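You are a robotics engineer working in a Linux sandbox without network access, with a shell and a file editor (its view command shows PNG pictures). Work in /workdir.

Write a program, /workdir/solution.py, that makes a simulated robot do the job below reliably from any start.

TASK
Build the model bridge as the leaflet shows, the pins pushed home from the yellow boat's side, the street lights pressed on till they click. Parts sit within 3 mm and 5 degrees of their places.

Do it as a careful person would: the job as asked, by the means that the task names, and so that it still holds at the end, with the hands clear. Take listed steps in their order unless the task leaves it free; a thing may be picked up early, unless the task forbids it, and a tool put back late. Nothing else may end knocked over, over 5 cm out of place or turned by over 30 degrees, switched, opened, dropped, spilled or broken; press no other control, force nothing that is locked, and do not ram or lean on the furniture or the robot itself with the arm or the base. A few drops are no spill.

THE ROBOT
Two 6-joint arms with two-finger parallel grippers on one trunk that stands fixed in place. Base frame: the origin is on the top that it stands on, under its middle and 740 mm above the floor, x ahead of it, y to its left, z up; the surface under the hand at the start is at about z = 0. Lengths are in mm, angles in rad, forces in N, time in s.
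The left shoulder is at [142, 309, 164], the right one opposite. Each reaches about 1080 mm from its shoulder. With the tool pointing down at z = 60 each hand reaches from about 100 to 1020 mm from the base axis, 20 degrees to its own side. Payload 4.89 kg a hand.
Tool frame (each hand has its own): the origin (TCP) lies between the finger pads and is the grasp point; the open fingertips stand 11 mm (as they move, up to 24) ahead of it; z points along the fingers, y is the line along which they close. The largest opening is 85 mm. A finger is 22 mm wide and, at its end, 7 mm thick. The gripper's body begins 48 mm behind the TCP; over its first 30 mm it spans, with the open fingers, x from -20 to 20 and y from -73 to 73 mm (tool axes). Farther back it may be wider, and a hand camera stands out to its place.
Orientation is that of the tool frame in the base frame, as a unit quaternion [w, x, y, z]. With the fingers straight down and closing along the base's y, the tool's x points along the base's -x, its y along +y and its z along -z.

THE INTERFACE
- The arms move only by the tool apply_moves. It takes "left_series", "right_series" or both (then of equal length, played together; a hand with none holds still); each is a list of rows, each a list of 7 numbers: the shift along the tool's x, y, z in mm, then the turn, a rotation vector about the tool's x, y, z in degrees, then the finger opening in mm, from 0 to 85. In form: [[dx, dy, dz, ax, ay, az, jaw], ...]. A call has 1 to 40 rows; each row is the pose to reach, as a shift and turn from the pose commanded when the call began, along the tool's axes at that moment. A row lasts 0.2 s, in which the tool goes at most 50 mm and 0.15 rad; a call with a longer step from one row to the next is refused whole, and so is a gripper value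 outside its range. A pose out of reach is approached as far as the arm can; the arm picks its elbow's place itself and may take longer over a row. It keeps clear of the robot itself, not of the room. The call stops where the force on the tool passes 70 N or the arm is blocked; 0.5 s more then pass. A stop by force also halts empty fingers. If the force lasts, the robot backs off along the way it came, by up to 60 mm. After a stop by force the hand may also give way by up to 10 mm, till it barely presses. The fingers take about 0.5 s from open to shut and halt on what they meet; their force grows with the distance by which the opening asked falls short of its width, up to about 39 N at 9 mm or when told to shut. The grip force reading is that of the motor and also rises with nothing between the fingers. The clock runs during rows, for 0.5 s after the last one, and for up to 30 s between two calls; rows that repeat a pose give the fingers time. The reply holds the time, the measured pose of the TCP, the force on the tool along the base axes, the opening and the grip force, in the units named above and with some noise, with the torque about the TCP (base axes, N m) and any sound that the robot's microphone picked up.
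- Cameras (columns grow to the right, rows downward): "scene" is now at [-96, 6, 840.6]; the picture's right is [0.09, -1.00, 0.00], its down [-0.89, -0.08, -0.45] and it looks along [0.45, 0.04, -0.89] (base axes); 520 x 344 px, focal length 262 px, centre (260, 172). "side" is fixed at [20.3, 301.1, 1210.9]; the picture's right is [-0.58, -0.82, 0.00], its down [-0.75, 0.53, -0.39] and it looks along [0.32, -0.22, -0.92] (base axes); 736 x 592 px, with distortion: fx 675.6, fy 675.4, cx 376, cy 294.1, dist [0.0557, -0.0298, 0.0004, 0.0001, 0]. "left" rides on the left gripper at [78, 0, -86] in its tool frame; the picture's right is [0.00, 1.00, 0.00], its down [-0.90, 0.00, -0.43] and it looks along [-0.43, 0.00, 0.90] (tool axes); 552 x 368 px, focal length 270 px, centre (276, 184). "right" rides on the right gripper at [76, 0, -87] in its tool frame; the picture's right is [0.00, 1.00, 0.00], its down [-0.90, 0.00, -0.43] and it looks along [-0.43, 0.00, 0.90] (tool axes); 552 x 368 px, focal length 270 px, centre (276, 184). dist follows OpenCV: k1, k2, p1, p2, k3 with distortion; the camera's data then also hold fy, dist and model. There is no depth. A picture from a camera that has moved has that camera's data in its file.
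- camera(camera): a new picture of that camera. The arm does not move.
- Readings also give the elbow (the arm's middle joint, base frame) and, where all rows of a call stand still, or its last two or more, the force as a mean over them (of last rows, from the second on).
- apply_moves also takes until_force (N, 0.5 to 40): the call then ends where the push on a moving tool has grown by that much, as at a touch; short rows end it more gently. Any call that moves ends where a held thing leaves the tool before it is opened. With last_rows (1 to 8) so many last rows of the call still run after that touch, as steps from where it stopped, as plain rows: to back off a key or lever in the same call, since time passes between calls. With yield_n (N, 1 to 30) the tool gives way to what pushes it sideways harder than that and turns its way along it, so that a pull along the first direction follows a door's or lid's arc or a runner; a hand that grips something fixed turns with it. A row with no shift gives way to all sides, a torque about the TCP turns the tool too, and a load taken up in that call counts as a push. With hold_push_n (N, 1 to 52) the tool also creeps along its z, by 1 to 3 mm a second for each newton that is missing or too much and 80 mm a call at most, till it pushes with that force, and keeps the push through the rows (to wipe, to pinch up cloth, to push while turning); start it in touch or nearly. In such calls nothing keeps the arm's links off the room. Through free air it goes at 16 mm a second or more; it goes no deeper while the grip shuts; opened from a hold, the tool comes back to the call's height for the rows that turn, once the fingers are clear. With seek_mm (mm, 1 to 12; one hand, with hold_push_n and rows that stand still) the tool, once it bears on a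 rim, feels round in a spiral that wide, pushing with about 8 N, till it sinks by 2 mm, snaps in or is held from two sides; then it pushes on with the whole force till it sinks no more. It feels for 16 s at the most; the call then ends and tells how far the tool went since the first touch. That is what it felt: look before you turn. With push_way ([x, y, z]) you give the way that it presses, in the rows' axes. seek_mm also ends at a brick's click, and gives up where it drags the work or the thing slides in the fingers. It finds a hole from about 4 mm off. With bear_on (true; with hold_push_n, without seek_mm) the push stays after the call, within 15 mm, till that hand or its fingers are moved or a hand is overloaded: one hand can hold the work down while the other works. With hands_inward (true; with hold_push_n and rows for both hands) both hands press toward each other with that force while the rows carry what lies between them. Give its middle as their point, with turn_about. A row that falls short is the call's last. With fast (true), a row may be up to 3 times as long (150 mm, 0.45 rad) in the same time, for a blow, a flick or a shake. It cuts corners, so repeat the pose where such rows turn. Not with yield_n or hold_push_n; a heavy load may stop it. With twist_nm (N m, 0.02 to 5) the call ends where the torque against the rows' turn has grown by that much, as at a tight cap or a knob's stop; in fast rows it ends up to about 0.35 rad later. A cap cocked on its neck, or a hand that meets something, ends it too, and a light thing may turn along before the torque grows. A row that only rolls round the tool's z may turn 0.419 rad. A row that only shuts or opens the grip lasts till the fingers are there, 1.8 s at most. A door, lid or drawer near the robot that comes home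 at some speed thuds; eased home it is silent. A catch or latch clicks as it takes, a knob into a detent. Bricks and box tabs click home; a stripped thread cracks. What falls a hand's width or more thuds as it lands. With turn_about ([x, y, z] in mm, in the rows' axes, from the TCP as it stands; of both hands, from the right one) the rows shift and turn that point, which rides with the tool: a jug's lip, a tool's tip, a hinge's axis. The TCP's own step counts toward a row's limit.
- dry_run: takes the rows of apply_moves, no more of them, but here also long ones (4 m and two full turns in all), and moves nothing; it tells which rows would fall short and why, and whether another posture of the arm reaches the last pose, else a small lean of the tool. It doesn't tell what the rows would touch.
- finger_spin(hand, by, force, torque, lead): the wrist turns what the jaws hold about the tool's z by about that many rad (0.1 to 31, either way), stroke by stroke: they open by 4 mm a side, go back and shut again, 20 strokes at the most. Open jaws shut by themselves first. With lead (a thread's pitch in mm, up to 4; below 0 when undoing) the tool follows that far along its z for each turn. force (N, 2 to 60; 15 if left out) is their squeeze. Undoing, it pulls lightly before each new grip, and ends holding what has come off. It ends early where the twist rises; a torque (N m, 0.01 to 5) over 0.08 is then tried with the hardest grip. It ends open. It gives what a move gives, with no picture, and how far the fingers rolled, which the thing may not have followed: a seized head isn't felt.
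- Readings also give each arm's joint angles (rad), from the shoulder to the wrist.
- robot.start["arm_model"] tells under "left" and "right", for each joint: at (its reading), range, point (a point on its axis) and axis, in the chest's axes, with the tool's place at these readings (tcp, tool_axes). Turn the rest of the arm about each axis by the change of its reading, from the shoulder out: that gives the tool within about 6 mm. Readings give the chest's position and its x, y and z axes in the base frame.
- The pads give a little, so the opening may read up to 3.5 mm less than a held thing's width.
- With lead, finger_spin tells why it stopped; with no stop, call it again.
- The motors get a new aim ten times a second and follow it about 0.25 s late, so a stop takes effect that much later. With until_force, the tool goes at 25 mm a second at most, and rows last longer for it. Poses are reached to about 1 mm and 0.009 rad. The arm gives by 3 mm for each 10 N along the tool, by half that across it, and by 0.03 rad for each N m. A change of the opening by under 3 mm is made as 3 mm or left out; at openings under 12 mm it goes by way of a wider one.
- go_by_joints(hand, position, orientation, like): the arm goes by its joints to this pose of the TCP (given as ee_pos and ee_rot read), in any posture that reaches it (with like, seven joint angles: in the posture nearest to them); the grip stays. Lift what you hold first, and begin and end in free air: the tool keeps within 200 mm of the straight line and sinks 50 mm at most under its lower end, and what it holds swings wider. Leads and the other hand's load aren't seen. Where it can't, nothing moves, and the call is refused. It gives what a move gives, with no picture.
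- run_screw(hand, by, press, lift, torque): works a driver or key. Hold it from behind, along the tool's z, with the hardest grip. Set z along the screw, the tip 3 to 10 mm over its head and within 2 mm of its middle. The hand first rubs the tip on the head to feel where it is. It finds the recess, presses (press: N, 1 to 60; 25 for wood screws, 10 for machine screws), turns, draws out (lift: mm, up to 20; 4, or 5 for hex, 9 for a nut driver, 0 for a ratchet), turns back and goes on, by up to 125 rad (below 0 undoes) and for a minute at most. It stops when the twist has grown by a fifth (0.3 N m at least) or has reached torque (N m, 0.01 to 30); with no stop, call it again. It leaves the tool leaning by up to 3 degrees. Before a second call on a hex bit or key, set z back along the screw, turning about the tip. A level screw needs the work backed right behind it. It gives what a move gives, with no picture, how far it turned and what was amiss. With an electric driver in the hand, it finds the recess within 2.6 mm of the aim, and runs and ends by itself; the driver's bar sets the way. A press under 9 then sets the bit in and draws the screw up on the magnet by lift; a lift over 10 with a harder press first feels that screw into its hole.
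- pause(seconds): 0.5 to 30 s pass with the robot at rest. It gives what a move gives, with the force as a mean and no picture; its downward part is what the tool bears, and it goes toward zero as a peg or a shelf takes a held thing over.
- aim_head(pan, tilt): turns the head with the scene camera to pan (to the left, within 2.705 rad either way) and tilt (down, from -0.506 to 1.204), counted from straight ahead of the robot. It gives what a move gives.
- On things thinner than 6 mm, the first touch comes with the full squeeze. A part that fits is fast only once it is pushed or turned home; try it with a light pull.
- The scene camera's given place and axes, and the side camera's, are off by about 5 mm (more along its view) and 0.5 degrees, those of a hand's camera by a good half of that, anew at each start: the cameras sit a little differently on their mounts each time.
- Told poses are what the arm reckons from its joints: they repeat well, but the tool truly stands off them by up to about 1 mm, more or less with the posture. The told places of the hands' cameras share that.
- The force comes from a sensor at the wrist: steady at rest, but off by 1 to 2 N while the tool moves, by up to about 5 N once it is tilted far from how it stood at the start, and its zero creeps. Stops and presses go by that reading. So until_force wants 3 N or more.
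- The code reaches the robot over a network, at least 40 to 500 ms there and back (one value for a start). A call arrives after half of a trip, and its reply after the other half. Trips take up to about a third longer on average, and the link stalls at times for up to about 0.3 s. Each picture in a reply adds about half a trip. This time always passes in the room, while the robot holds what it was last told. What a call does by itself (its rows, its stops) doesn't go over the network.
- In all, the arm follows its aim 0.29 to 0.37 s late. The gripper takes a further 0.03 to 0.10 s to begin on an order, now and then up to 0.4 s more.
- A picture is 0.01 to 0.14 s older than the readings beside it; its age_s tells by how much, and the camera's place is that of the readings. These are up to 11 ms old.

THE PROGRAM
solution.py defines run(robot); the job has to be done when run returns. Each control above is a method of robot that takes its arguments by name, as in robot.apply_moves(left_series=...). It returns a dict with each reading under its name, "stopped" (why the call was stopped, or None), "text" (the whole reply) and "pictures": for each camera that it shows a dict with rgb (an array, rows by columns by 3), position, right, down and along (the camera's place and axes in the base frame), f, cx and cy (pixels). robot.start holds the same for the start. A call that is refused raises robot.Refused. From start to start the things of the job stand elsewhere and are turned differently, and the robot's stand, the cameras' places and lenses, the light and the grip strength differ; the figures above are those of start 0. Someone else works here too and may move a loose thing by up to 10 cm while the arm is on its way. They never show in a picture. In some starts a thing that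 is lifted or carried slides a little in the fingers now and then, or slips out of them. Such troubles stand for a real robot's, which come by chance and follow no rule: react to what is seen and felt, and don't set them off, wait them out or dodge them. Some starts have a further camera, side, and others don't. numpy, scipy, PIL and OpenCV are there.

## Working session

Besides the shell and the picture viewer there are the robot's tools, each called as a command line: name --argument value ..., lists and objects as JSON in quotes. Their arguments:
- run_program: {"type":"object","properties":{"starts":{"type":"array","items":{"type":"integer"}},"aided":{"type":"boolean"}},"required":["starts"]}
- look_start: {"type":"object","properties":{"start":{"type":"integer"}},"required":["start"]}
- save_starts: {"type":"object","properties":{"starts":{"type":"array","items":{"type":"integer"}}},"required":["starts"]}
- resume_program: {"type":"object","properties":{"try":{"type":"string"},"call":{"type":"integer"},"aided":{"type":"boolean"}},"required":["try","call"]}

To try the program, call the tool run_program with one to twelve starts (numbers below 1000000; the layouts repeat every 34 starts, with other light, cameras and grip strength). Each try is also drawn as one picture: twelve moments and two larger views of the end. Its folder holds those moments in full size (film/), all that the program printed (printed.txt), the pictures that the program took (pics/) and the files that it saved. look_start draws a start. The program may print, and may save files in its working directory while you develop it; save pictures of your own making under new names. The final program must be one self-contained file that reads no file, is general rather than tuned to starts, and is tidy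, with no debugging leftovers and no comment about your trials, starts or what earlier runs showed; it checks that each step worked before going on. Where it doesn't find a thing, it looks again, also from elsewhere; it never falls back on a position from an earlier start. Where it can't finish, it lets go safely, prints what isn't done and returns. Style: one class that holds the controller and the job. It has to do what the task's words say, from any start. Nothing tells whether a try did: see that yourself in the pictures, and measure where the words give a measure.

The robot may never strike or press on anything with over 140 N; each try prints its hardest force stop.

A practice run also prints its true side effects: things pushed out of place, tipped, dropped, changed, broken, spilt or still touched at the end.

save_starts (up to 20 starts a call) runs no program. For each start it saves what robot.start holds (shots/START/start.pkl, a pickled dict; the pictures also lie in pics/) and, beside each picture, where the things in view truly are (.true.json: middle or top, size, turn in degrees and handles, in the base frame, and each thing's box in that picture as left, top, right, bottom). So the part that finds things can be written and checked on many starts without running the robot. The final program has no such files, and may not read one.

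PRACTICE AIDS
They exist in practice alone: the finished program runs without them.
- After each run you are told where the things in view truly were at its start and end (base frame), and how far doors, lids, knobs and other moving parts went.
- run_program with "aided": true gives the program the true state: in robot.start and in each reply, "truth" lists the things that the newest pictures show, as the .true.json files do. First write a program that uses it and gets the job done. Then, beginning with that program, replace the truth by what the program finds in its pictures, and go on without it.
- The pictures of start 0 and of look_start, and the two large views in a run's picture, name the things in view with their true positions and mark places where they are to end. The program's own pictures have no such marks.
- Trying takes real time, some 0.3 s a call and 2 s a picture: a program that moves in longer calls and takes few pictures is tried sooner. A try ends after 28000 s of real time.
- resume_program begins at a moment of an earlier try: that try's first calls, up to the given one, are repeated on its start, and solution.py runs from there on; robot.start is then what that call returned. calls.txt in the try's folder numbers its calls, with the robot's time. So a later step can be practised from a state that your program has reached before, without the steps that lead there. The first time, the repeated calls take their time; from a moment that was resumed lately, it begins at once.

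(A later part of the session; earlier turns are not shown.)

```bash
cd /workdir && wc -l src/*.py tools/* && cat src/a_geometry.py src/b_shapes.py
```

```text
   174 src/a_geometry.py
   202 src/b_shapes.py
   277 src/c_arm.py
   148 src/d_sight.py
   276 src/e_find.py
   309 src/f_job.py
   100 src/z_dev.py
    68 tools/ba.py
    13 tools/cam.py
    13 tools/ed.py
    71 tools/exbase.py
    56 tools/fitmodel.py
    46 tools/fitprint.py
    29 tools/fitself.py
    12 tools/kin.py
    13 tools/mkscenery.py
    68 tools/off.py
    70 tools/off2.py
    12 tools/sheet.py
     4 tools/show.sh
    14 tools/t_bias.py
    21 tools/t_cal.py
    14 tools/t_find.py
    13 tools/t_fit.py
    10 tools/t_pick.py
    24 tools/t_plan.py
    10 tools/t_show.py
     9 tools/truth.py
  2076 total
"""Builds the model bridge of the leaflet with two arms.

The hand cameras are calibrated on the printed base plate. Things are found by their colour and
measured by fitting their edges. Grasps and paths are planned against a model of the scene, parts
are seated by feel, and each one is checked by sight before the next is begun.

Lengths are in mm. Poses are 4 x 4 matrices. The plate's frame lies on the table under its middle,
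with x pointing away from the yellow boat and y along the road.
"""
import itertools
from contextlib import suppress
from functools import lru_cache
from types import SimpleNamespace as Record

import cv2
import numpy as np
from scipy.spatial import ConvexHull
from scipy.spatial.transform import Rotation

X, Y, Z = np.eye(3)


# ---------------------------------------------------------------------------------------- geometry

def pose(x=0.0, y=0.0, z=0.0, rx=0.0, ry=0.0, rz=0.0):
    """A turn about x, y and z (degrees, in this order), followed by a shift."""
    result = np.eye(4)
    if rx or ry or rz:
        result[:3, :3] = Rotation.from_euler("xyz", [rx, ry, rz], degrees=True).as_matrix()
    result[:3, 3] = x, y, z
    return result


def twist(change):
    """The pose for a shift and a rotation vector (rad), given as six numbers."""
    result = pose(*change[:3])
    result[:3, :3] = cv2.Rodrigues(np.asarray(change[3:6], float))[0]
    return result


def inverse(frame):
    result = np.eye(4)
    result[:3, :3] = frame[:3, :3].T
    result[:3, 3] = -frame[:3, 3] @ frame[:3, :3]
    return result


def carry(frame, points):
    return np.asarray(points) @ frame[:3, :3].T + frame[:3, 3]


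def unit(vectors):
    return vectors / (np.linalg.norm(vectors, axis=-1, keepdims=True) + 1e-12)


def turn_of(frame):
    return Rotation.from_matrix(frame[..., :3, :3]).as_rotvec()


def angle_of(frame):
    return np.linalg.norm(turn_of(frame), axis=-1)


def nudged(frame, pivot, change):
    """A pose after a small shift and turn along the outer axes, about one of its own points."""
    centre = carry(frame, pivot)
    return pose(*centre) @ twist(change) @ pose(*-centre) @ frame


def line(start, end, step=35.0):
    """The poses of a straight move, without the first."""
    shift, turn = end[:3, 3] - start[:3, 3], turn_of(inverse(start) @ end)
    count = int(max(np.linalg.norm(shift) / step, np.linalg.norm(turn) / 0.12)) + 1
    return np.array([pose(*shift * share) @ start @ twist([0, 0, 0, *turn * share])
                     for share in np.arange(1, count + 1) / count])


def thinned(points, cell):
    return points[np.sort(np.unique(np.floor(points[:, :3] / cell), axis=0, return_index=True)[1])]


def lattice(xs, ys, step, z=0.0):
    return np.stack(np.broadcast_arrays(np.arange(*xs, step)[:, None], np.arange(*ys, step), float(z)), axis=-1)


def box(xs, ys, zs):
    return np.array(list(itertools.product(xs, ys, zs)), float)


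def prism(profile, axis, ends):
    return np.array([np.insert(np.array(corner, float), axis, end) for corner in profile for end in ends])


def circle(radius, a=0.0, b=0.0, sides=16):
    angles = (np.arange(sides) + 0.5) * 2 * np.pi / sides
    return np.c_[a + radius * np.cos(angles), b + radius * np.sin(angles)]


def turned(axis, *rings):
    """The corners of a turned piece, from rings given as (place along the axis, radius)."""
    return np.vstack([prism(circle(radius * 1.005), axis, [at]) for at, radius in rings])


def bar(start, end, width):
    side = unit(np.subtract(end, start))[::-1] * [width / 2, -width / 2]
    return [start + side, start - side, end - side, end + side]


def stroke(profile, axis, at, facing=1, closed=False):
    """Lines drawn on a face, as (start, end, the face's normal)."""
    points = prism(profile, axis, [at])
    ends = np.roll(points, -1, axis=0) if closed else points[1:]
    return [(a, b, np.eye(3)[axis] * facing) for a, b in zip(points, ends)]


def make_shape(pieces, lines=(), spacing=3.0):
    """A shape made of convex pieces, each (colour, corners), with samples of its edges and skin."""
    planes, edges, skin, colours = [], [], [], []
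    chance = np.random.default_rng(0)

    def sample_edge(a, b, normals, widths, sharp):
        count = max(1, round(np.linalg.norm(b - a) / spacing))
        for share in (np.arange(count) + 0.5) / count:
            edges.append([*(a + share * (b - a)), *unit(b - a), *normals[0], *normals[1], *widths, sharp])

    for colour, corners in pieces:
        hull = ConvexHull(corners)
        planes.append(np.unique(hull.equations.round(5) + 0.0, axis=0))
        for face, triangle in enumerate(hull.simplices):
            a, b, c = corners[triangle]
            count = int(np.linalg.norm(np.cross(b - a, c - a)) / (8 * spacing ** 2) + chance.random())
            skin += [[*point, *hull.equations[face, :3]] for point in chance.dirichlet([1] * 3, count) @ [a, b, c]]
            colours += [colour] * count
            for opposite, other in enumerate(hull.neighbors[face]):
                pair = hull.equations[[face, other]]
                bend = pair[0, :3] @ pair[1, :3]
                if other > face and bend < 0.9999:
                    a, b = corners[np.delete(triangle, opposite)]
                    away = np.linalg.norm(np.cross(corners - a, unit(b - a)), axis=1)
                    widths = [away[abs(corners @ plane[:3] + plane[3]) < 1e-3].max() for plane in pair]
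                    sample_edge(a, b, pair[:, :3], widths, bend < 0.8)
    for a, b, normal in lines:
        sample_edge(a, b, [normal, normal], [20, 20], True)

    corners = np.vstack([piece for _, piece in pieces])
    middle = (corners.min(0) + corners.max(0)) / 2
    shape = Record(pieces=pieces, corners=corners, middle=middle, planes=np.vstack(planes).astype(np.float32),
                   firsts=np.cumsum([0] + [len(group) for group in planes[:-1]]),
                   radius=np.linalg.norm(corners - middle, axis=1).max())
    edges, skin = np.array(edges), np.array(skin)
    across = 0.3 * (edges[:, 6:9] - edges[:, 9:12])
    seam = np.minimum(distance_to(shape, edges[:, :3] + across), distance_to(shape, edges[:, :3] - across)) < -0.05
    outside = distance_to(shape, skin[:, :3] + 0.3 * skin[:, 3:]) > 0
    shape.edges, shape.skin, shape.colours = edges[~seam], skin[outside], np.array(colours)[outside]
    return shape


def distance_to(shape, points):
    """A lower bound of each point's distance from a shape, in the shape's frame; negative inside."""
    heights = shape.planes[:, :3] @ np.asarray(points, np.float32).T + shape.planes[:, 3:]
    return np.min([group.max(0) for group in np.split(heights, shape.firsts[1:])], axis=0)


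def blocked_by(shape, eye, points, swell):
    """Which sight lines from an eye to points pass through a shape that is swollen by some mm."""
    normals, offsets = shape.planes[:, :3], shape.planes[:, 3:] - np.float32(swell)
    near = normals @ np.asarray(eye, np.float32)[:, None] + offsets
    far = normals @ np.asarray(points, np.float32).T + offsets
    crossing = np.abs(near) / np.maximum(np.sign(near) * (near - far), 1e-6)
    enter, leave = np.where(near > 0, crossing, 0), np.where(near > 0, 1, np.minimum(crossing, 1))
    groups = zip(np.split(enter, shape.firsts[1:]), np.split(leave, shape.firsts[1:]))
    return np.any([a.max(0) < b.min(0) for a, b in groups], axis=0)


# ----------------------------------------------------------------------------------------- the kit

PLATE_TOP = 16.0
SIDES = (-1, 1)


def plate_shape():
    top, rim, end = PLATE_TOP, 73.75, 218.0
    bank = np.array([(rim, 104.7), (0, 113.5), (-rim, 100.5)])
    meadow = np.array([(36, end), (rim, end), (rim, 117.9), (0, 126.7), (-rim, 113.6), (-rim, end), (-36, end)])
    hull = [(-57.5, 22.2), (-57.5, 48.8), (-71.1, 34.9), (-71.1, -30.6), (-57.5, -48.9), (-57.5, -17.5)]
    cabin = [(-57.5, -17.5), (-47.3, -17.5), (-47.3, 22.2), (-57.5, 22.2)]
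    paths = [bank, -bank, meadow, -meadow, hull, cabin, [bank[0], -bank[2]], [bank[2], (-rim, 45)],
             [-bank[0], (-rim, -45)]]
    pieces = [("ground", box((-75, 75), (-220, 220), (0, top - 0.5))),
              ("print", prism([*bank, *-bank], 2, (top - 0.5, top))),
              ("yellow", prism(hull, 2, (top - 0.5, top))), ("white", prism(cabin, 2, (top - 0.5, top)))]
    for b in SIDES:
        pieces += [("print", prism(b * meadow, 2, (top - 0.5, top))),
                   ("grey", box((-31, 31), (b * 212.7, b * 218), (top, top + 3)))]
        for a in SIDES:
            pieces.append(("grey", box((a * 25.8, a * 32), (b * 125, b * 213), (top, top + 6))))
            pieces += [("", turned(2, (top, 4), (top + high, 4)) + (a * x, b * y, 0))
                       for x, y, high in ((16, 95, 13), (57, 172, 10))]
    shape = make_shape(pieces, [mark for path in paths for mark in stroke(path, 2, top)], spacing=4.0)
    shape.edges = shape.edges[(shape.edges[:, 6:9] == shape.edges[:, 9:12]).all(1)]
    return shape


def pier_shape():
    cheek = np.array([(34.2, 26), (47, 26), (47, 48), (36.4, 48), (34.2, 45.5)])
    pieces = [("grey", box((-47, 47), (-16, 16), (0, 26))), ("", turned(2, (26, 4), (37, 4), (38, 3)))]
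    pieces += [("grey", prism(cheek * (side, 1), 1, (-16, 16))) for side in SIDES]
    return make_shape(pieces, [mark for side in SIDES for mark in stroke(circle(4.7, side * 16), 2, 26, closed=True)])


def deck_shape():
    holes = [mark for side in SIDES for mark in stroke(circle(5, 0, side * 95), 2, 18, closed=True)]
    return make_shape([("black", box((-25, 25), (-111, 111), (0, 18)))], holes)


def truss_shape():
    spans = [((-124, 124), (6, 26)), ((-78, 78), (0, 6)), ((-88, 88), (73, 83))]
    pieces, holes = [], []
    for s in SIDES:
        spans += [((s * 112, s * 124), (0, 6)), ((s * 7.5, s * 60.5), (83, 88)), ((s * 75.5, s * 88), (83, 88))]
        joints = np.array([(118, 22), (80, 76), (40, 22), (0, 76)]) * (s, 1)
        pieces += [("red", prism(bar(a, b, 8), 0, (-4, 4))) for a, b in zip(joints, joints[1:])]
        holes += [mark for y in (-46, 0, 46) for mark in stroke(circle(5, y, 15), 0, s * 4, s, closed=True)]
    return make_shape(pieces + [("red", box((-4, 4), ys, zs)) for ys, zs in spans], holes, spacing=4.0)


def pin_shape():
    return make_shape([("yellow", turned(0, (-20, 9), (0, 9))), ("", turned(0, (0, 4), (70, 4), (73, 2.5)))],
                      spacing=2.0)


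def brace_shape():
    feet = [("white", box(xs, (-7, 7), (0, 5))) for xs in ((-45, -34.5), (-24.8, 24.8), (34.5, 45))]
    return make_shape(feet + [("white", box((-45, 45), (-7, 7), (5, 18)))], spacing=2.5)


def ramp_shape():
    return make_shape([("black", prism([(-50, 0), (50, 0), (50, 3), (-50, 44)], 0, (-25, 25)))])


def light_shape():
    return make_shape([("green", turned(2, (0, 10), (16, 10), (23, 3.2))), ("green", turned(2, (23, 3.2), (69, 3.2))),
                       ("", turned(2, (69, 6.3), (80, 7.5))), ("green", turned(2, (80, 9.3), (88, 1)))], spacing=2.0)


def leaflet_shape():
    return make_shape([("paper", prism([(0, 2), (3, 0), (151, 257), (148, 259)], 1, (-209, 209))),
                       ("paper", box((3, 196), (-209, 209), (0, 2))),
                       ("paper", prism([(60, 2), (196, 2), (120, 200)], 1, (-130, 130)))], spacing=12.0)


def rack_shape():
    blocks = [("", box(xs, (side * 49, side * 71), (0, 28))) for side in SIDES
              for xs in ((-45, -29), (-19, 19), (29, 45))]
    return make_shape(blocks + [("", box((side * 12, side * 36), (-71, 71), (0, 7.5))) for side in SIDES], spacing=5.0)


def cradle_shape():
    lands = [("", box((-28, 28), ys, (9, 15))) for ys in ((-65, -51), (-41, -5), (5, 41), (51, 65))]
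    return make_shape(lands + [("", box((-28, 28), (-65, 65), (0, 9)))])


def flat_pattern(xs, ys, z, step, coloured):
    """Probes on a level area: +1 where it should show a thing's colour and -1 where not."""
    return np.array([[x, y, z, *Z, 1 if coloured(x, y) else -1] for x, y, _ in lattice(xs, ys, step).reshape(-1, 3)])


def fingertip(gap):
    """How far the fingertips stand ahead of the TCP at an opening."""
    return np.sqrt(57.5 ** 2 - (gap / 2 - 5.6) ** 2) - 33.1


@lru_cache(maxsize=None)
def gripper_shape(gap):
    half, tip = gap / 2, fingertip(gap)
    knuckle = np.array([57 + 0.085 * gap, -64 - 0.27 * gap])
    pieces = [("", prism([(-22, -48), (22, -48), (42, -83), (38, -105), (-38, -105), (-42, -83)], 0, (-13, 13))),
              ("", turned(2, (-160, 38), (-100, 38))), ("", box((-58, -30), (-17, 17), (-122, -83)))]
    for side in SIDES:
        flip = np.array([side, 1])
        joint, heel = np.array([half + 7.5, tip - 44.5]), np.array([half + 24, tip - 50])
        pieces += [("pad", box((-11, 11), (side * half, side * (half + 7)), (tip - 37.5, tip))),
                   ("", box((-7.5, 7.5), (side * (half + 7), side * (half + 13.5)), (tip - 38, tip - 6))),
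                   ("", box((-13.5, 13.5), (side * (half + 1.5), side * (half + 15)), (tip - 52, tip - 37.5))),
                   ("", prism(bar(joint * flip, np.array([13.2, -80]) * flip, 12), 0, (-18.5, 18.5))),
                   ("", prism(bar(joint * flip, heel * flip, 13), 0, (-7, 7))),
                   ("", prism(np.vstack([circle(7.5, *end * flip, 8) for end in (heel, knuckle)]), 0, (-11, 11)))]
    return make_shape(pieces, spacing=6.0)


def pad_edges():
    """Samples of the edges of the wide open finger pads, in the tool's frame."""
    lines = np.array([((-10.8, 42.7, -26), (-10.8, 42.7, 9)), ((-9, 42.7, 11.15), (9, 42.7, 11.15)),
                      ((10.8, 44.3, -25), (10.8, 44.3, 9)), ((10.8, 49.55, -25), (10.8, 49.55, -2))])
    return np.array([[*point, *unit(b - a), 0] for side in SIDES for a, b in lines * (1, side, 1)
                     for point in np.linspace(a, b, 10)])


@lru_cache(maxsize=None)
def hand_points(gap):
    """Points all over the gripper and its camera, in the tool's frame."""
    camera = make_shape([("", box((66, 104), (-17, 17), (-120, -80))), ("", box((35, 70), (-12, 12), (-135, -105)))],
                        spacing=6.0)
    shapes = gripper_shape(gap), camera
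    tips = np.vstack([corners for colour, corners in shapes[0].pieces if colour == "pad"])
    rest = np.vstack([part[:, :3] for shape in shapes for part in (shape.corners, shape.edges, shape.skin)])
    return np.vstack([tips, thinned(rest[rest[:, 2] > -30], 5), thinned(rest[rest[:, 2] <= -30], 11)])


def make_kind(name, shape, colour, rests=((0, 0, 0),), mark=None, probes=None, **more):
    """A kind of thing. Its rests, each (turn about x, turn about y, height), are the ways it can lie."""
    if probes is None:
        probes = np.insert(np.random.default_rng(0).permutation(shape.skin[shape.colours == colour])[:240], 6, 1, axis=1)
    focus = (probes[:, :3].min(0) + probes[:, :3].max(0)) / 2
    frames = []
    for rx, ry, height in rests:
        turn = pose(rx=rx, ry=ry)
        frames.append(pose(*-carry(turn, focus)[:2], height - carry(turn, shape.corners)[:, 2].min()) @ turn)
    return Record(**{"name": name, "shape": shape, "colour": colour, "probes": probes, "focus": focus,
                     "mark": mark, "marks": shape.skin[shape.colours == str(mark), :3],
                     "rests": frames, "twins": [pose(), pose(rz=180)], "lookalikes": [0], "way": -Z,
                     "slant": 0.0, "feelers": (X, Y), **more})


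def make_grasps(width, sites, tilts, reaches):
    """Tool poses in a part's frame. The fingers come down on a site, close along its y and reach so far
    below it. Earlier sites and reaches are liked better."""
    grasps = []
    for (rank, site), tilt, (order, reach), flip in itertools.product(sites, tilts, enumerate(reaches), (0, 180)):
        depth = (reach - 11 * abs(np.sin(np.radians(tilt)))) / np.cos(np.radians(tilt))
        frame = site @ pose(ry=180 - tilt) @ pose(z=depth - fingertip(width), rz=flip)
        grasps.append(Record(frame=frame, width=width, cost=rank + 0.7 * order))
    return grasps


def make_scenery():
    foot = flat_pattern((-21, 190), (-231, 232), 0, 14, lambda x, y: x > 0 and abs(y) < 209)
    grooves = flat_pattern((-24, 25), (-60, 61), 13, 4, lambda x, y: abs((y + 23) % 46 - 23) < 5)
    grooves[:, 6] -= grooves[:, 6].mean()
    return [make_kind("plate", plate_shape(), "print", mark="yellow", lookalikes=(0, 180)),
            make_kind("leaflet", leaflet_shape(), "paper", probes=foot),
            make_kind("cradle", cradle_shape(), "shade", probes=grooves), make_kind("rack", rack_shape(), "")]


def make_kit():
    """The kinds of parts in the leaflet's order, with their places on the plate. A part goes in along its
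    way, and meets the others over the last mm of it, its lead; it enters farther out by its slant. If it
    sticks, it is tried a little aside along its feelers."""
    tilts = (0, -15, 15, -30, 30, -45, 45, -55, 55)
    upright = [(0, 0, 0)]
    return [
        make_kind("pier", pier_shape(), "grey", upright, lead=13, places=[pose(0, y, 16) for y in (-95, 95)],
                  grasps=make_grasps(32, [(abs(x) / 15, pose(x, 0, 15)) for x in (0, -14, 14, -28, 28)], tilts, (10, 3))
                  + make_grasps(13, [(4, pose(x, 0, 40, rz=90)) for x in (-40.6, 40.6)], tilts[:5], (11,))),
        make_kind("deck", deck_shape(), "black", upright, lead=12, places=[pose(0, 0, 42)], feelers=(Y, X),
                  grasps=make_grasps(50, [(abs(y) / 15, pose(0, y, 10, rz=90)) for y in (0, -20, 20)], tilts, (7, 3))),
        make_kind("truss", truss_shape(), "red", [(0, 0, 8)], lead=24, places=[pose(x, 0, 36) for x in (29.6, -29.6)],
                  grasps=make_grasps(8, [(abs(y) / 20, pose(0, y, 78, rz=90)) for y in (0, -25, 25)], tilts, (12,)),
                  slant=0.7),
        make_kind("pin", pin_shape(), "yellow", [(0, 4.1, 0), (0, 0, 4.1)], lead=73, way=X, twins=[pose()],
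                  lookalikes=range(0, 360, 5), places=[pose(-33.6, y, 51) for y in (-46, 0, 46)],
                  feelers=(Z, Y), grasps=make_grasps(18, [(0, pose(-15.5))], (11, 20, 30, 40), (7.2,))
                  + make_grasps(18, [(0, pose(-10))], tilts[:5] + (-45, -55), (7.2,))),
        make_kind("brace", brace_shape(), "white", upright, lead=10, places=[pose(0, y, 115) for y in (-68, 0, 68)],
                  grasps=make_grasps(14, [(abs(x) / 12, pose(x, 0, 10)) for x in (0, -8, 8)], tilts, (7, 3))),
        make_kind("ramp", ramp_shape(), "black", upright, lead=46, twins=[pose()],
                  places=[pose(rz=turn) @ pose(0, 162, 16) for turn in (0, 180)],
                  feelers=(Y, X), slant=2.0,
                  grasps=make_grasps(50, [(abs(y + 12) / 12, pose(0, y, min(19, 17 - y / 4), rz=90))
                                          for y in (-12, -2, -32, 18)], tilts, (9,))),
        make_kind("street light", light_shape(), "green", upright, lead=10,
                  twins=[pose(rz=turn) for turn in range(0, 360, 30)],
                  places=[pose(x, y, 16) for x in (-57, 57) for y in (-172, 172)],
                  grasps=make_grasps(20, [(0, pose(rz=turn) @ pose(3, 0, 11)) for turn in range(0, 360, 30)],
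                                     (35, 45, 55), (8.3,)))]
```

```bash
cd /workdir && cat src/c_arm.py
```

```text
# ---------------------------------------------------------------------------------------- the arms

HANDS = ("left", "right")
OTHER = {"left": "right", "right": "left"}
MIRROR = {"left": -1, "right": 1}
JOINT_LIMITS = np.radians([(-165, -90, 10, -62, 20, -170), (165, 105, 161, 268, 160, 170)])
TRUNK_BALLS = 18
FOREARM_BALLS = 27
HEAD_POST = np.array([(0, 0, z, 55) for z in (0, 35, 70)] + [(x, 0, 95, 42) for x in (0, -45, -90, -135)]
                     + [(-140, 0, z, 35) for z in range(140, 840, 50)], float)
BALL = turned(2, (-1, 0.2), (-0.6, 0.85), (0, 1.05), (0.6, 0.85), (1, 0.2))


def shoulder(hand):
    return np.array([60, -420 * MIRROR[hand], 164.0])


def posture(hand, tools):
    """The joint angles for tool poses; a row is NaN where the arm cannot take the pose."""
    sign, forward, across = MIRROR[hand], tools[:, :3, 2], tools[:, :3, 0]
    wrist = tools[:, :3, 3] - 242 * forward - shoulder(hand)
    with np.errstate(invalid="ignore"):
        heading = np.arctan2(wrist[:, 1], wrist[:, 0]) - sign * np.arcsin(134 / np.hypot(wrist[:, 0], wrist[:, 1]))
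        outward = np.c_[np.cos(heading), np.sin(heading), np.zeros(len(tools))]
        link = unit(np.cross(forward, np.cross(Z, outward)))
        out, up = np.sum((wrist - 100 * link) * outward, axis=1), wrist[:, 2] - 100 * link[:, 2]
        elbow = np.arccos((out ** 2 + up ** 2 - 425 ** 2 - 392 ** 2) / (2 * 425 * 392))
    lift = np.arctan2(out, up) - np.arctan2(392 * np.sin(elbow), 425 + 392 * np.cos(elbow))
    pitch = np.arctan2(-link[:, 2], np.sum(link * outward, axis=1))
    sway = np.arccos(np.clip(sign * np.sum(forward * np.cross(Z, outward), axis=1), -1, 1))
    roll = sign * np.arctan2(np.sum(np.cross(across, link) * forward, axis=1), -np.sum(link * across, axis=1))
    angles = np.c_[sign * heading, lift, elbow, lift + elbow - pitch, sway, roll]
    angles[~((angles > JOINT_LIMITS[0]) & (angles < JOINT_LIMITS[1])).all(1)] = np.nan
    return angles


def arm_at(hand, angles):
    """The tool poses for rows of joint angles, and balls (x, y, z, radius) that cover the arm."""
    sign = MIRROR[hand]
    heading, lift, bend, turn, sway, roll = angles.T[:, :, None]
    outward = np.cos(heading) * X + np.sin(sign * heading) * Y
    inward = sign * np.cross(Z, outward)
    base = np.tile(shoulder(hand), (len(angles), 1))
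    elbow = base + 425 * (np.sin(lift) * outward + np.cos(lift) * Z)
    cuff = elbow + 392 * (np.sin(lift + bend) * outward + np.cos(lift + bend) * Z)
    link = np.cos(lift + bend - turn) * outward - np.sin(lift + bend - turn) * Z
    wrist = cuff + 134 * inward + 100 * link
    forward = np.cos(sway) * inward + np.sin(sway) * sign * np.cross(inward, link)
    across = -np.cos(roll) * link - np.sin(sign * roll) * np.cross(forward, link)
    tools = np.tile(np.eye(4), (len(angles), 1, 1))
    tools[:, :3] = np.stack([across, np.cross(forward, across), forward, wrist + 242 * forward], axis=2)
    limbs = [(base - 164 * Z, base + 20 * Z, 6, 60), (base + 50 * inward, base + 150 * inward, 3, 60),
             (base + 138 * inward, elbow + 138 * inward, 9, 52), (elbow + 7 * inward, cuff + 7 * inward, 9, 40),
             (cuff - 13 * inward, cuff + 127 * inward, 5, 40), (wrist - 120 * link, wrist, 4, 40),
             (wrist - 20 * forward, wrist + 90 * forward, 4, 40)]
    return tools, np.concatenate([np.insert(np.linspace(a, b, count, axis=1), 3, radius, axis=2)
                                  for a, b, count, radius in limbs], axis=1)


def gap_between(first, second):
    """The least distance between two sets of balls, for each row of them."""
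    a, b = first[..., :3], second[..., :3].swapaxes(-1, -2)
    squares = np.sum(a ** 2, axis=-1, keepdims=True) - 2 * a @ b + np.sum(b ** 2, axis=-2, keepdims=True)
    return (np.sqrt(np.abs(squares)) - first[..., 3:] - second[..., None, :, 3]).min(axis=(-1, -2))


def swing(hand, start, end):
    """The poses of a move by the joints that keeps to an even slope, or None."""
    first, last = posture(hand, np.array([start, end]))
    if np.isnan(first + last).any():
        return None
    tools = arm_at(hand, np.linspace(first, last, 400))[0]
    tools[:, 2, 3] = np.linspace(start[2, 3], end[2, 3], 400)
    steps = np.linalg.inv(tools[:-1]) @ tools[1:]
    rows = np.cumsum(np.maximum(np.linalg.norm(steps[:, :3, 3], axis=1) / 35, angle_of(steps) / 0.11))
    count = int(rows[-1]) + 1
    return tools[1:][np.searchsorted(rows, rows[-1] * (np.arange(1, count + 1) / count))]


def overhead(hand, x, y, z, turn):
    """A pose with the fingers down, given for the left hand and mirrored for the right."""
    return pose(x, -MIRROR[hand] * y, z, ry=180, rz=-MIRROR[hand] * turn)


SIDEWAYS = 1080.0
ON_TABLE = (10, 10, 0, 0, 0, 0.2)
ANYHOW = (6, 6, 6, 0.12, 0.12, 0.12)
FEELERS = 1.3 * np.array([(0, 0), (1, 0), (-1, 0), (0, 1), (0, -1), (1, 1), (-1, -1), (1, -1), (-1, 1), (2, 0), (-2, 0)])
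HOVER = 45.0
LIFT = 40.0
PARKED = (-240, 685, 470, 130)
SURVEY = [(300, 640, 300, -70), (520, 450, 320, 0), (360, 400, 300, -130), (480, 150, 320, 0), (330, 170, 240, -90),
          (250, 0, 240, 0), (330, -100, 240, 90), (170, 150, 300, 40)]


class BridgeBuilder:
    """Holds the controller and the job. A step that does not work out raises RuntimeError."""

    def __init__(self, robot):
        self.robot = robot
        self.reading = robot.start
        self.aim = {hand: self.tool(hand) for hand in HANDS}
        self.jaw = {hand: 85.0 for hand in HANDS}
        self.idle = {hand: self.balls(hand) for hand in HANDS}
        self.mounts = {hand: [] for hand in HANDS}
        self.mount_error = {hand: np.eye(4) for hand in HANDS}
        self.wood = {}
        self.table = None
        self.chance = np.random.default_rng(0)
        self.kit = make_kit()
        self.plate, self.leaflet, self.cradle, self.rack = scenery = [*map(self.new_thing, make_scenery())]
        self.parts = [self.new_thing(kind) for kind in self.kit for _ in kind.places]
        self.things = scenery + self.parts

    @staticmethod
    def new_thing(kind):
        return Record(kind=kind, shape=kind.shape, pose=None, hand=None, grasp=None, place=None, failed=[],
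                      width=0.0, hard_to_see=False)

    def known(self, apart_from=()):
        return [thing for thing in self.things
                if thing.pose is not None and not any(thing is other for other in apart_from)]

    def loose(self):
        return [part for part in self.parts if part.pose is not None and part.place is None]

    def held(self, hand):
        return next((part for part in self.parts if part.hand == hand), None)

    # -------------------------------------------------------------------------- readings and moves

    def tool(self, hand):
        result = pose(*self.reading[hand + "_ee_pos"])
        result[:3, :3] = Rotation.from_quat(np.roll(self.reading[hand + "_ee_rot"], -1)).as_matrix()
        return result

    def gap(self, hand):
        return float(np.clip(self.reading[hand + "_finger_gap"], 0, 85))

    def force(self, hand):
        return np.array(self.reading[hand + "_wrist_force"])

    def balls(self, hand):
        return arm_at(hand, np.delete(self.reading[hand + "_joint angles"], 2)[None])[1][0]

    def send(self, hand, poses, **options):
        """Plays poses as rows and tells whether they ran to the end."""
        for first in range(0, len(poses), 24):
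            steps = inverse(self.aim[hand]) @ np.array(poses[first:first + 24])
            rows = np.c_[steps[:, :3, 3], np.degrees(turn_of(steps)), np.full(len(steps), self.jaw[hand])]
            start, before = self.aim[hand], self.tool(hand)
            self.reading = self.robot.apply_moves(**{hand + "_series": rows.tolist()}, **options)
            went = self.tool(hand)[:3, 3] - before[:3, 3]
            self.aim[hand] = start @ twist([*steps[-1, :3, 3], *turn_of(steps[-1])])
            load = self.held(hand)
            if load and self.gap(hand) < 3:
                self.aim[hand] = self.tool(hand)
                load.hand, load.pose = None, self.tool(hand) @ inverse(load.grasp)
                raise RuntimeError(f"the {load.kind.name} slipped out of the fingers")
            if "hold_push_n" in options:
                self.aim[hand] = pose(*went) @ start
            elif self.reading["stopped"] and "until_force" in options:
                way = unit(self.aim[hand][:3, 3] - start[:3, 3])
                self.aim[hand] = pose(*way * (went @ way)) @ start
                return False
            elif self.reading["stopped"] or "out of reach" in self.reading["text"]:
                self.aim[hand] = self.tool(hand)
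                raise RuntimeError(f"the {hand} arm did not get where it was sent")
        return True

    def slide(self, hand, goal, step=35.0, rest=0, **options):
        """Moves straight to a pose, allowing for how far the tool now stands off its aim."""
        poses = line(self.aim[hand], goal @ inverse(self.tool(hand)) @ self.aim[hand], step)
        return self.send(hand, [*poses] + [poses[-1]] * rest, **options)

    def shift(self, hand, by, step=35.0, rest=0, **options):
        return self.slide(hand, pose(*by) @ self.tool(hand), step, rest, **options)

    def settle(self, hand, goal):
        for _ in range(3):
            error = inverse(goal) @ self.tool(hand)
            if np.linalg.norm(error[:3, 3]) < 0.45 and angle_of(error) < 0.005:
                break
            self.slide(hand, goal, step=10.0, rest=1)

    def set_jaw(self, hand, opening):
        self.jaw[hand] = float(min(opening, 85))
        self.send(hand, [self.aim[hand]] * 3)

    def room(self, hand, tools, gap, load=None, apart_from=()):
        """How much room, up to 30 mm, the arm, the hand and its load have at each of these tool poses."""
        angles = posture(hand, tools)
        if np.isnan(angles).any():
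            return np.full(len(tools), -np.inf)
        balls = arm_at(hand, angles)[1].astype(np.float32)
        points = hand_points(round(gap))
        if load is not None:
            corners = thinned(np.vstack([load.shape.corners, load.shape.edges[:, :3]]), 6)
            points, apart_from = np.vstack([points, carry(inverse(load.grasp), corners)]), [*apart_from, load]
        points = np.insert(points @ tools[:, :3, :3].swapaxes(1, 2) + tools[:, None, :3, 3], 3, 0, axis=2)
        probes = np.concatenate([points.astype(np.float32), balls[:, TRUNK_BALLS:]], axis=1)
        few = probes[:, :points.shape[1]:4]
        others = np.vstack([HEAD_POST, self.idle[OTHER[hand]]]).astype(np.float32)
        wall = self.table[0][1] if self.table else np.inf
        result = np.min([gap_between(few, balls[:, :FOREARM_BALLS]), gap_between(few, others),
                         gap_between(balls[:, FOREARM_BALLS:], balls[:, :TRUNK_BALLS]),
                         gap_between(balls, others), wall - (probes[..., 0] + probes[..., 3]).max(1),
                         SIDEWAYS - (abs(probes[..., 1]) + probes[..., 3]).max(1)], axis=0) - 25
        result = np.minimum(np.minimum(result, 30), 5 * (probes[..., 2] - probes[..., 3]).min(1) - 5)
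        for thing in self.known(apart_from):
            local = carry(inverse(thing.pose).astype(np.float32), probes[..., :3])
            outside = np.abs(local - thing.shape.middle) - np.ptp(thing.shape.corners, axis=0) / 2
            near = (outside < probes[..., 3:] + 30).all(2)
            if near.any():
                np.minimum.at(result, np.nonzero(near)[0], distance_to(thing.shape, local[near]) - probes[near][:, 3])
        return result

    def route(self, hand, goal, opening):
        """The lowest clear way to a pose, in two legs: up, and then across and down with a new opening."""
        load = self.held(hand)
        start, gaps = self.aim[hand], (self.gap(hand), opening or self.gap(hand))

        def room(tools, gap=max(gaps)):
            return -np.inf if tools is None else self.room(hand, np.array(tools), gap, load).min()

        def rise(end, gap, height):
            least = min(room([end], gap) - 2, 8)
            outward = unit((end[:3, 3] - shoulder(hand)) * (1, 1, 0))
            for away in (0 * Z, -60 * end[:3, 2], 80 * outward + 30 * Z, -150 * end[:3, 2]):
                backed = pose(*away) @ end
                tools = [end, *line(end, backed), *line(backed, pose(z=max(0, height - backed[2, 3])) @ backed)]
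                if room(tools, gap) > least:
                    return tools

        if np.linalg.norm((goal - start)[:2, 3]) < 25 and room(line(start, goal)) > min(room([start, goal]) - 2, 8):
            return [start], [*line(start, goal)]
        for height in np.arange(max(min(start[2, 3], goal[2, 3]), 60 if load else 160), 480, 25):
            up, down = rise(start, gaps[0], height), rise(goal, gaps[1], height)
            if up is None or down is None:
                continue
            across = swing(hand, up[-1], down[-1])
            if room(across) > 18:
                return up, [*across, *down[::-1]]
        trees = [[start]], [[goal]]
        for attempt in range(600):
            tree, other = trees[attempt % 2], trees[1 - attempt % 2]
            branch, meeting = (side[-1 - int(self.chance.exponential(4)) % len(side)] for side in (tree, other))
            change = self.chance.normal((0, 0, 0.2 * (380 - branch[-1][2, 3]), 0, 0, 0), (55, 55, 40, 0.15, 0.15, 0.3))
            leg = swing(hand, branch[-1], nudged(branch[-1], 0 * Z, change))
            if room(leg) > min(room(branch[-1:]) - 0.5, 14):
                tree.append([*branch, *leg])
                link = swing(hand, leg[-1], meeting[-1])
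                if room(link) > 14:
                    return [start], [*tree[-1], *link, *meeting[::-1]][::-1 if attempt % 2 else 1]
        raise RuntimeError(f"there is no clear way for the {hand} arm")

    def travel(self, hand, goal, above=0.0, opening=None):
        """Goes to a pose through free air, or only as far as the way stays above a height."""
        self.aim[hand][:3, 3] = self.tool(hand)[:3, 3]
        up, onward = self.route(hand, goal, opening)
        while len(onward) > 1 and onward[-1][2, 3] < above:
            onward.pop()
        if opening and opening != self.jaw[hand]:
            self.send(hand, up)
            up, self.jaw[hand] = [], float(min(opening, 85))
        self.send(hand, up + onward + onward[-1:] * 2)

    def park(self, hand):
        goal = overhead(hand, *PARKED)
        if np.linalg.norm((goal - self.tool(hand))[:3, 3]) > 15:
            self.travel(hand, goal)
            self.idle[hand] = self.balls(hand)

    def use(self, hand):
        self.park(OTHER[hand])
```

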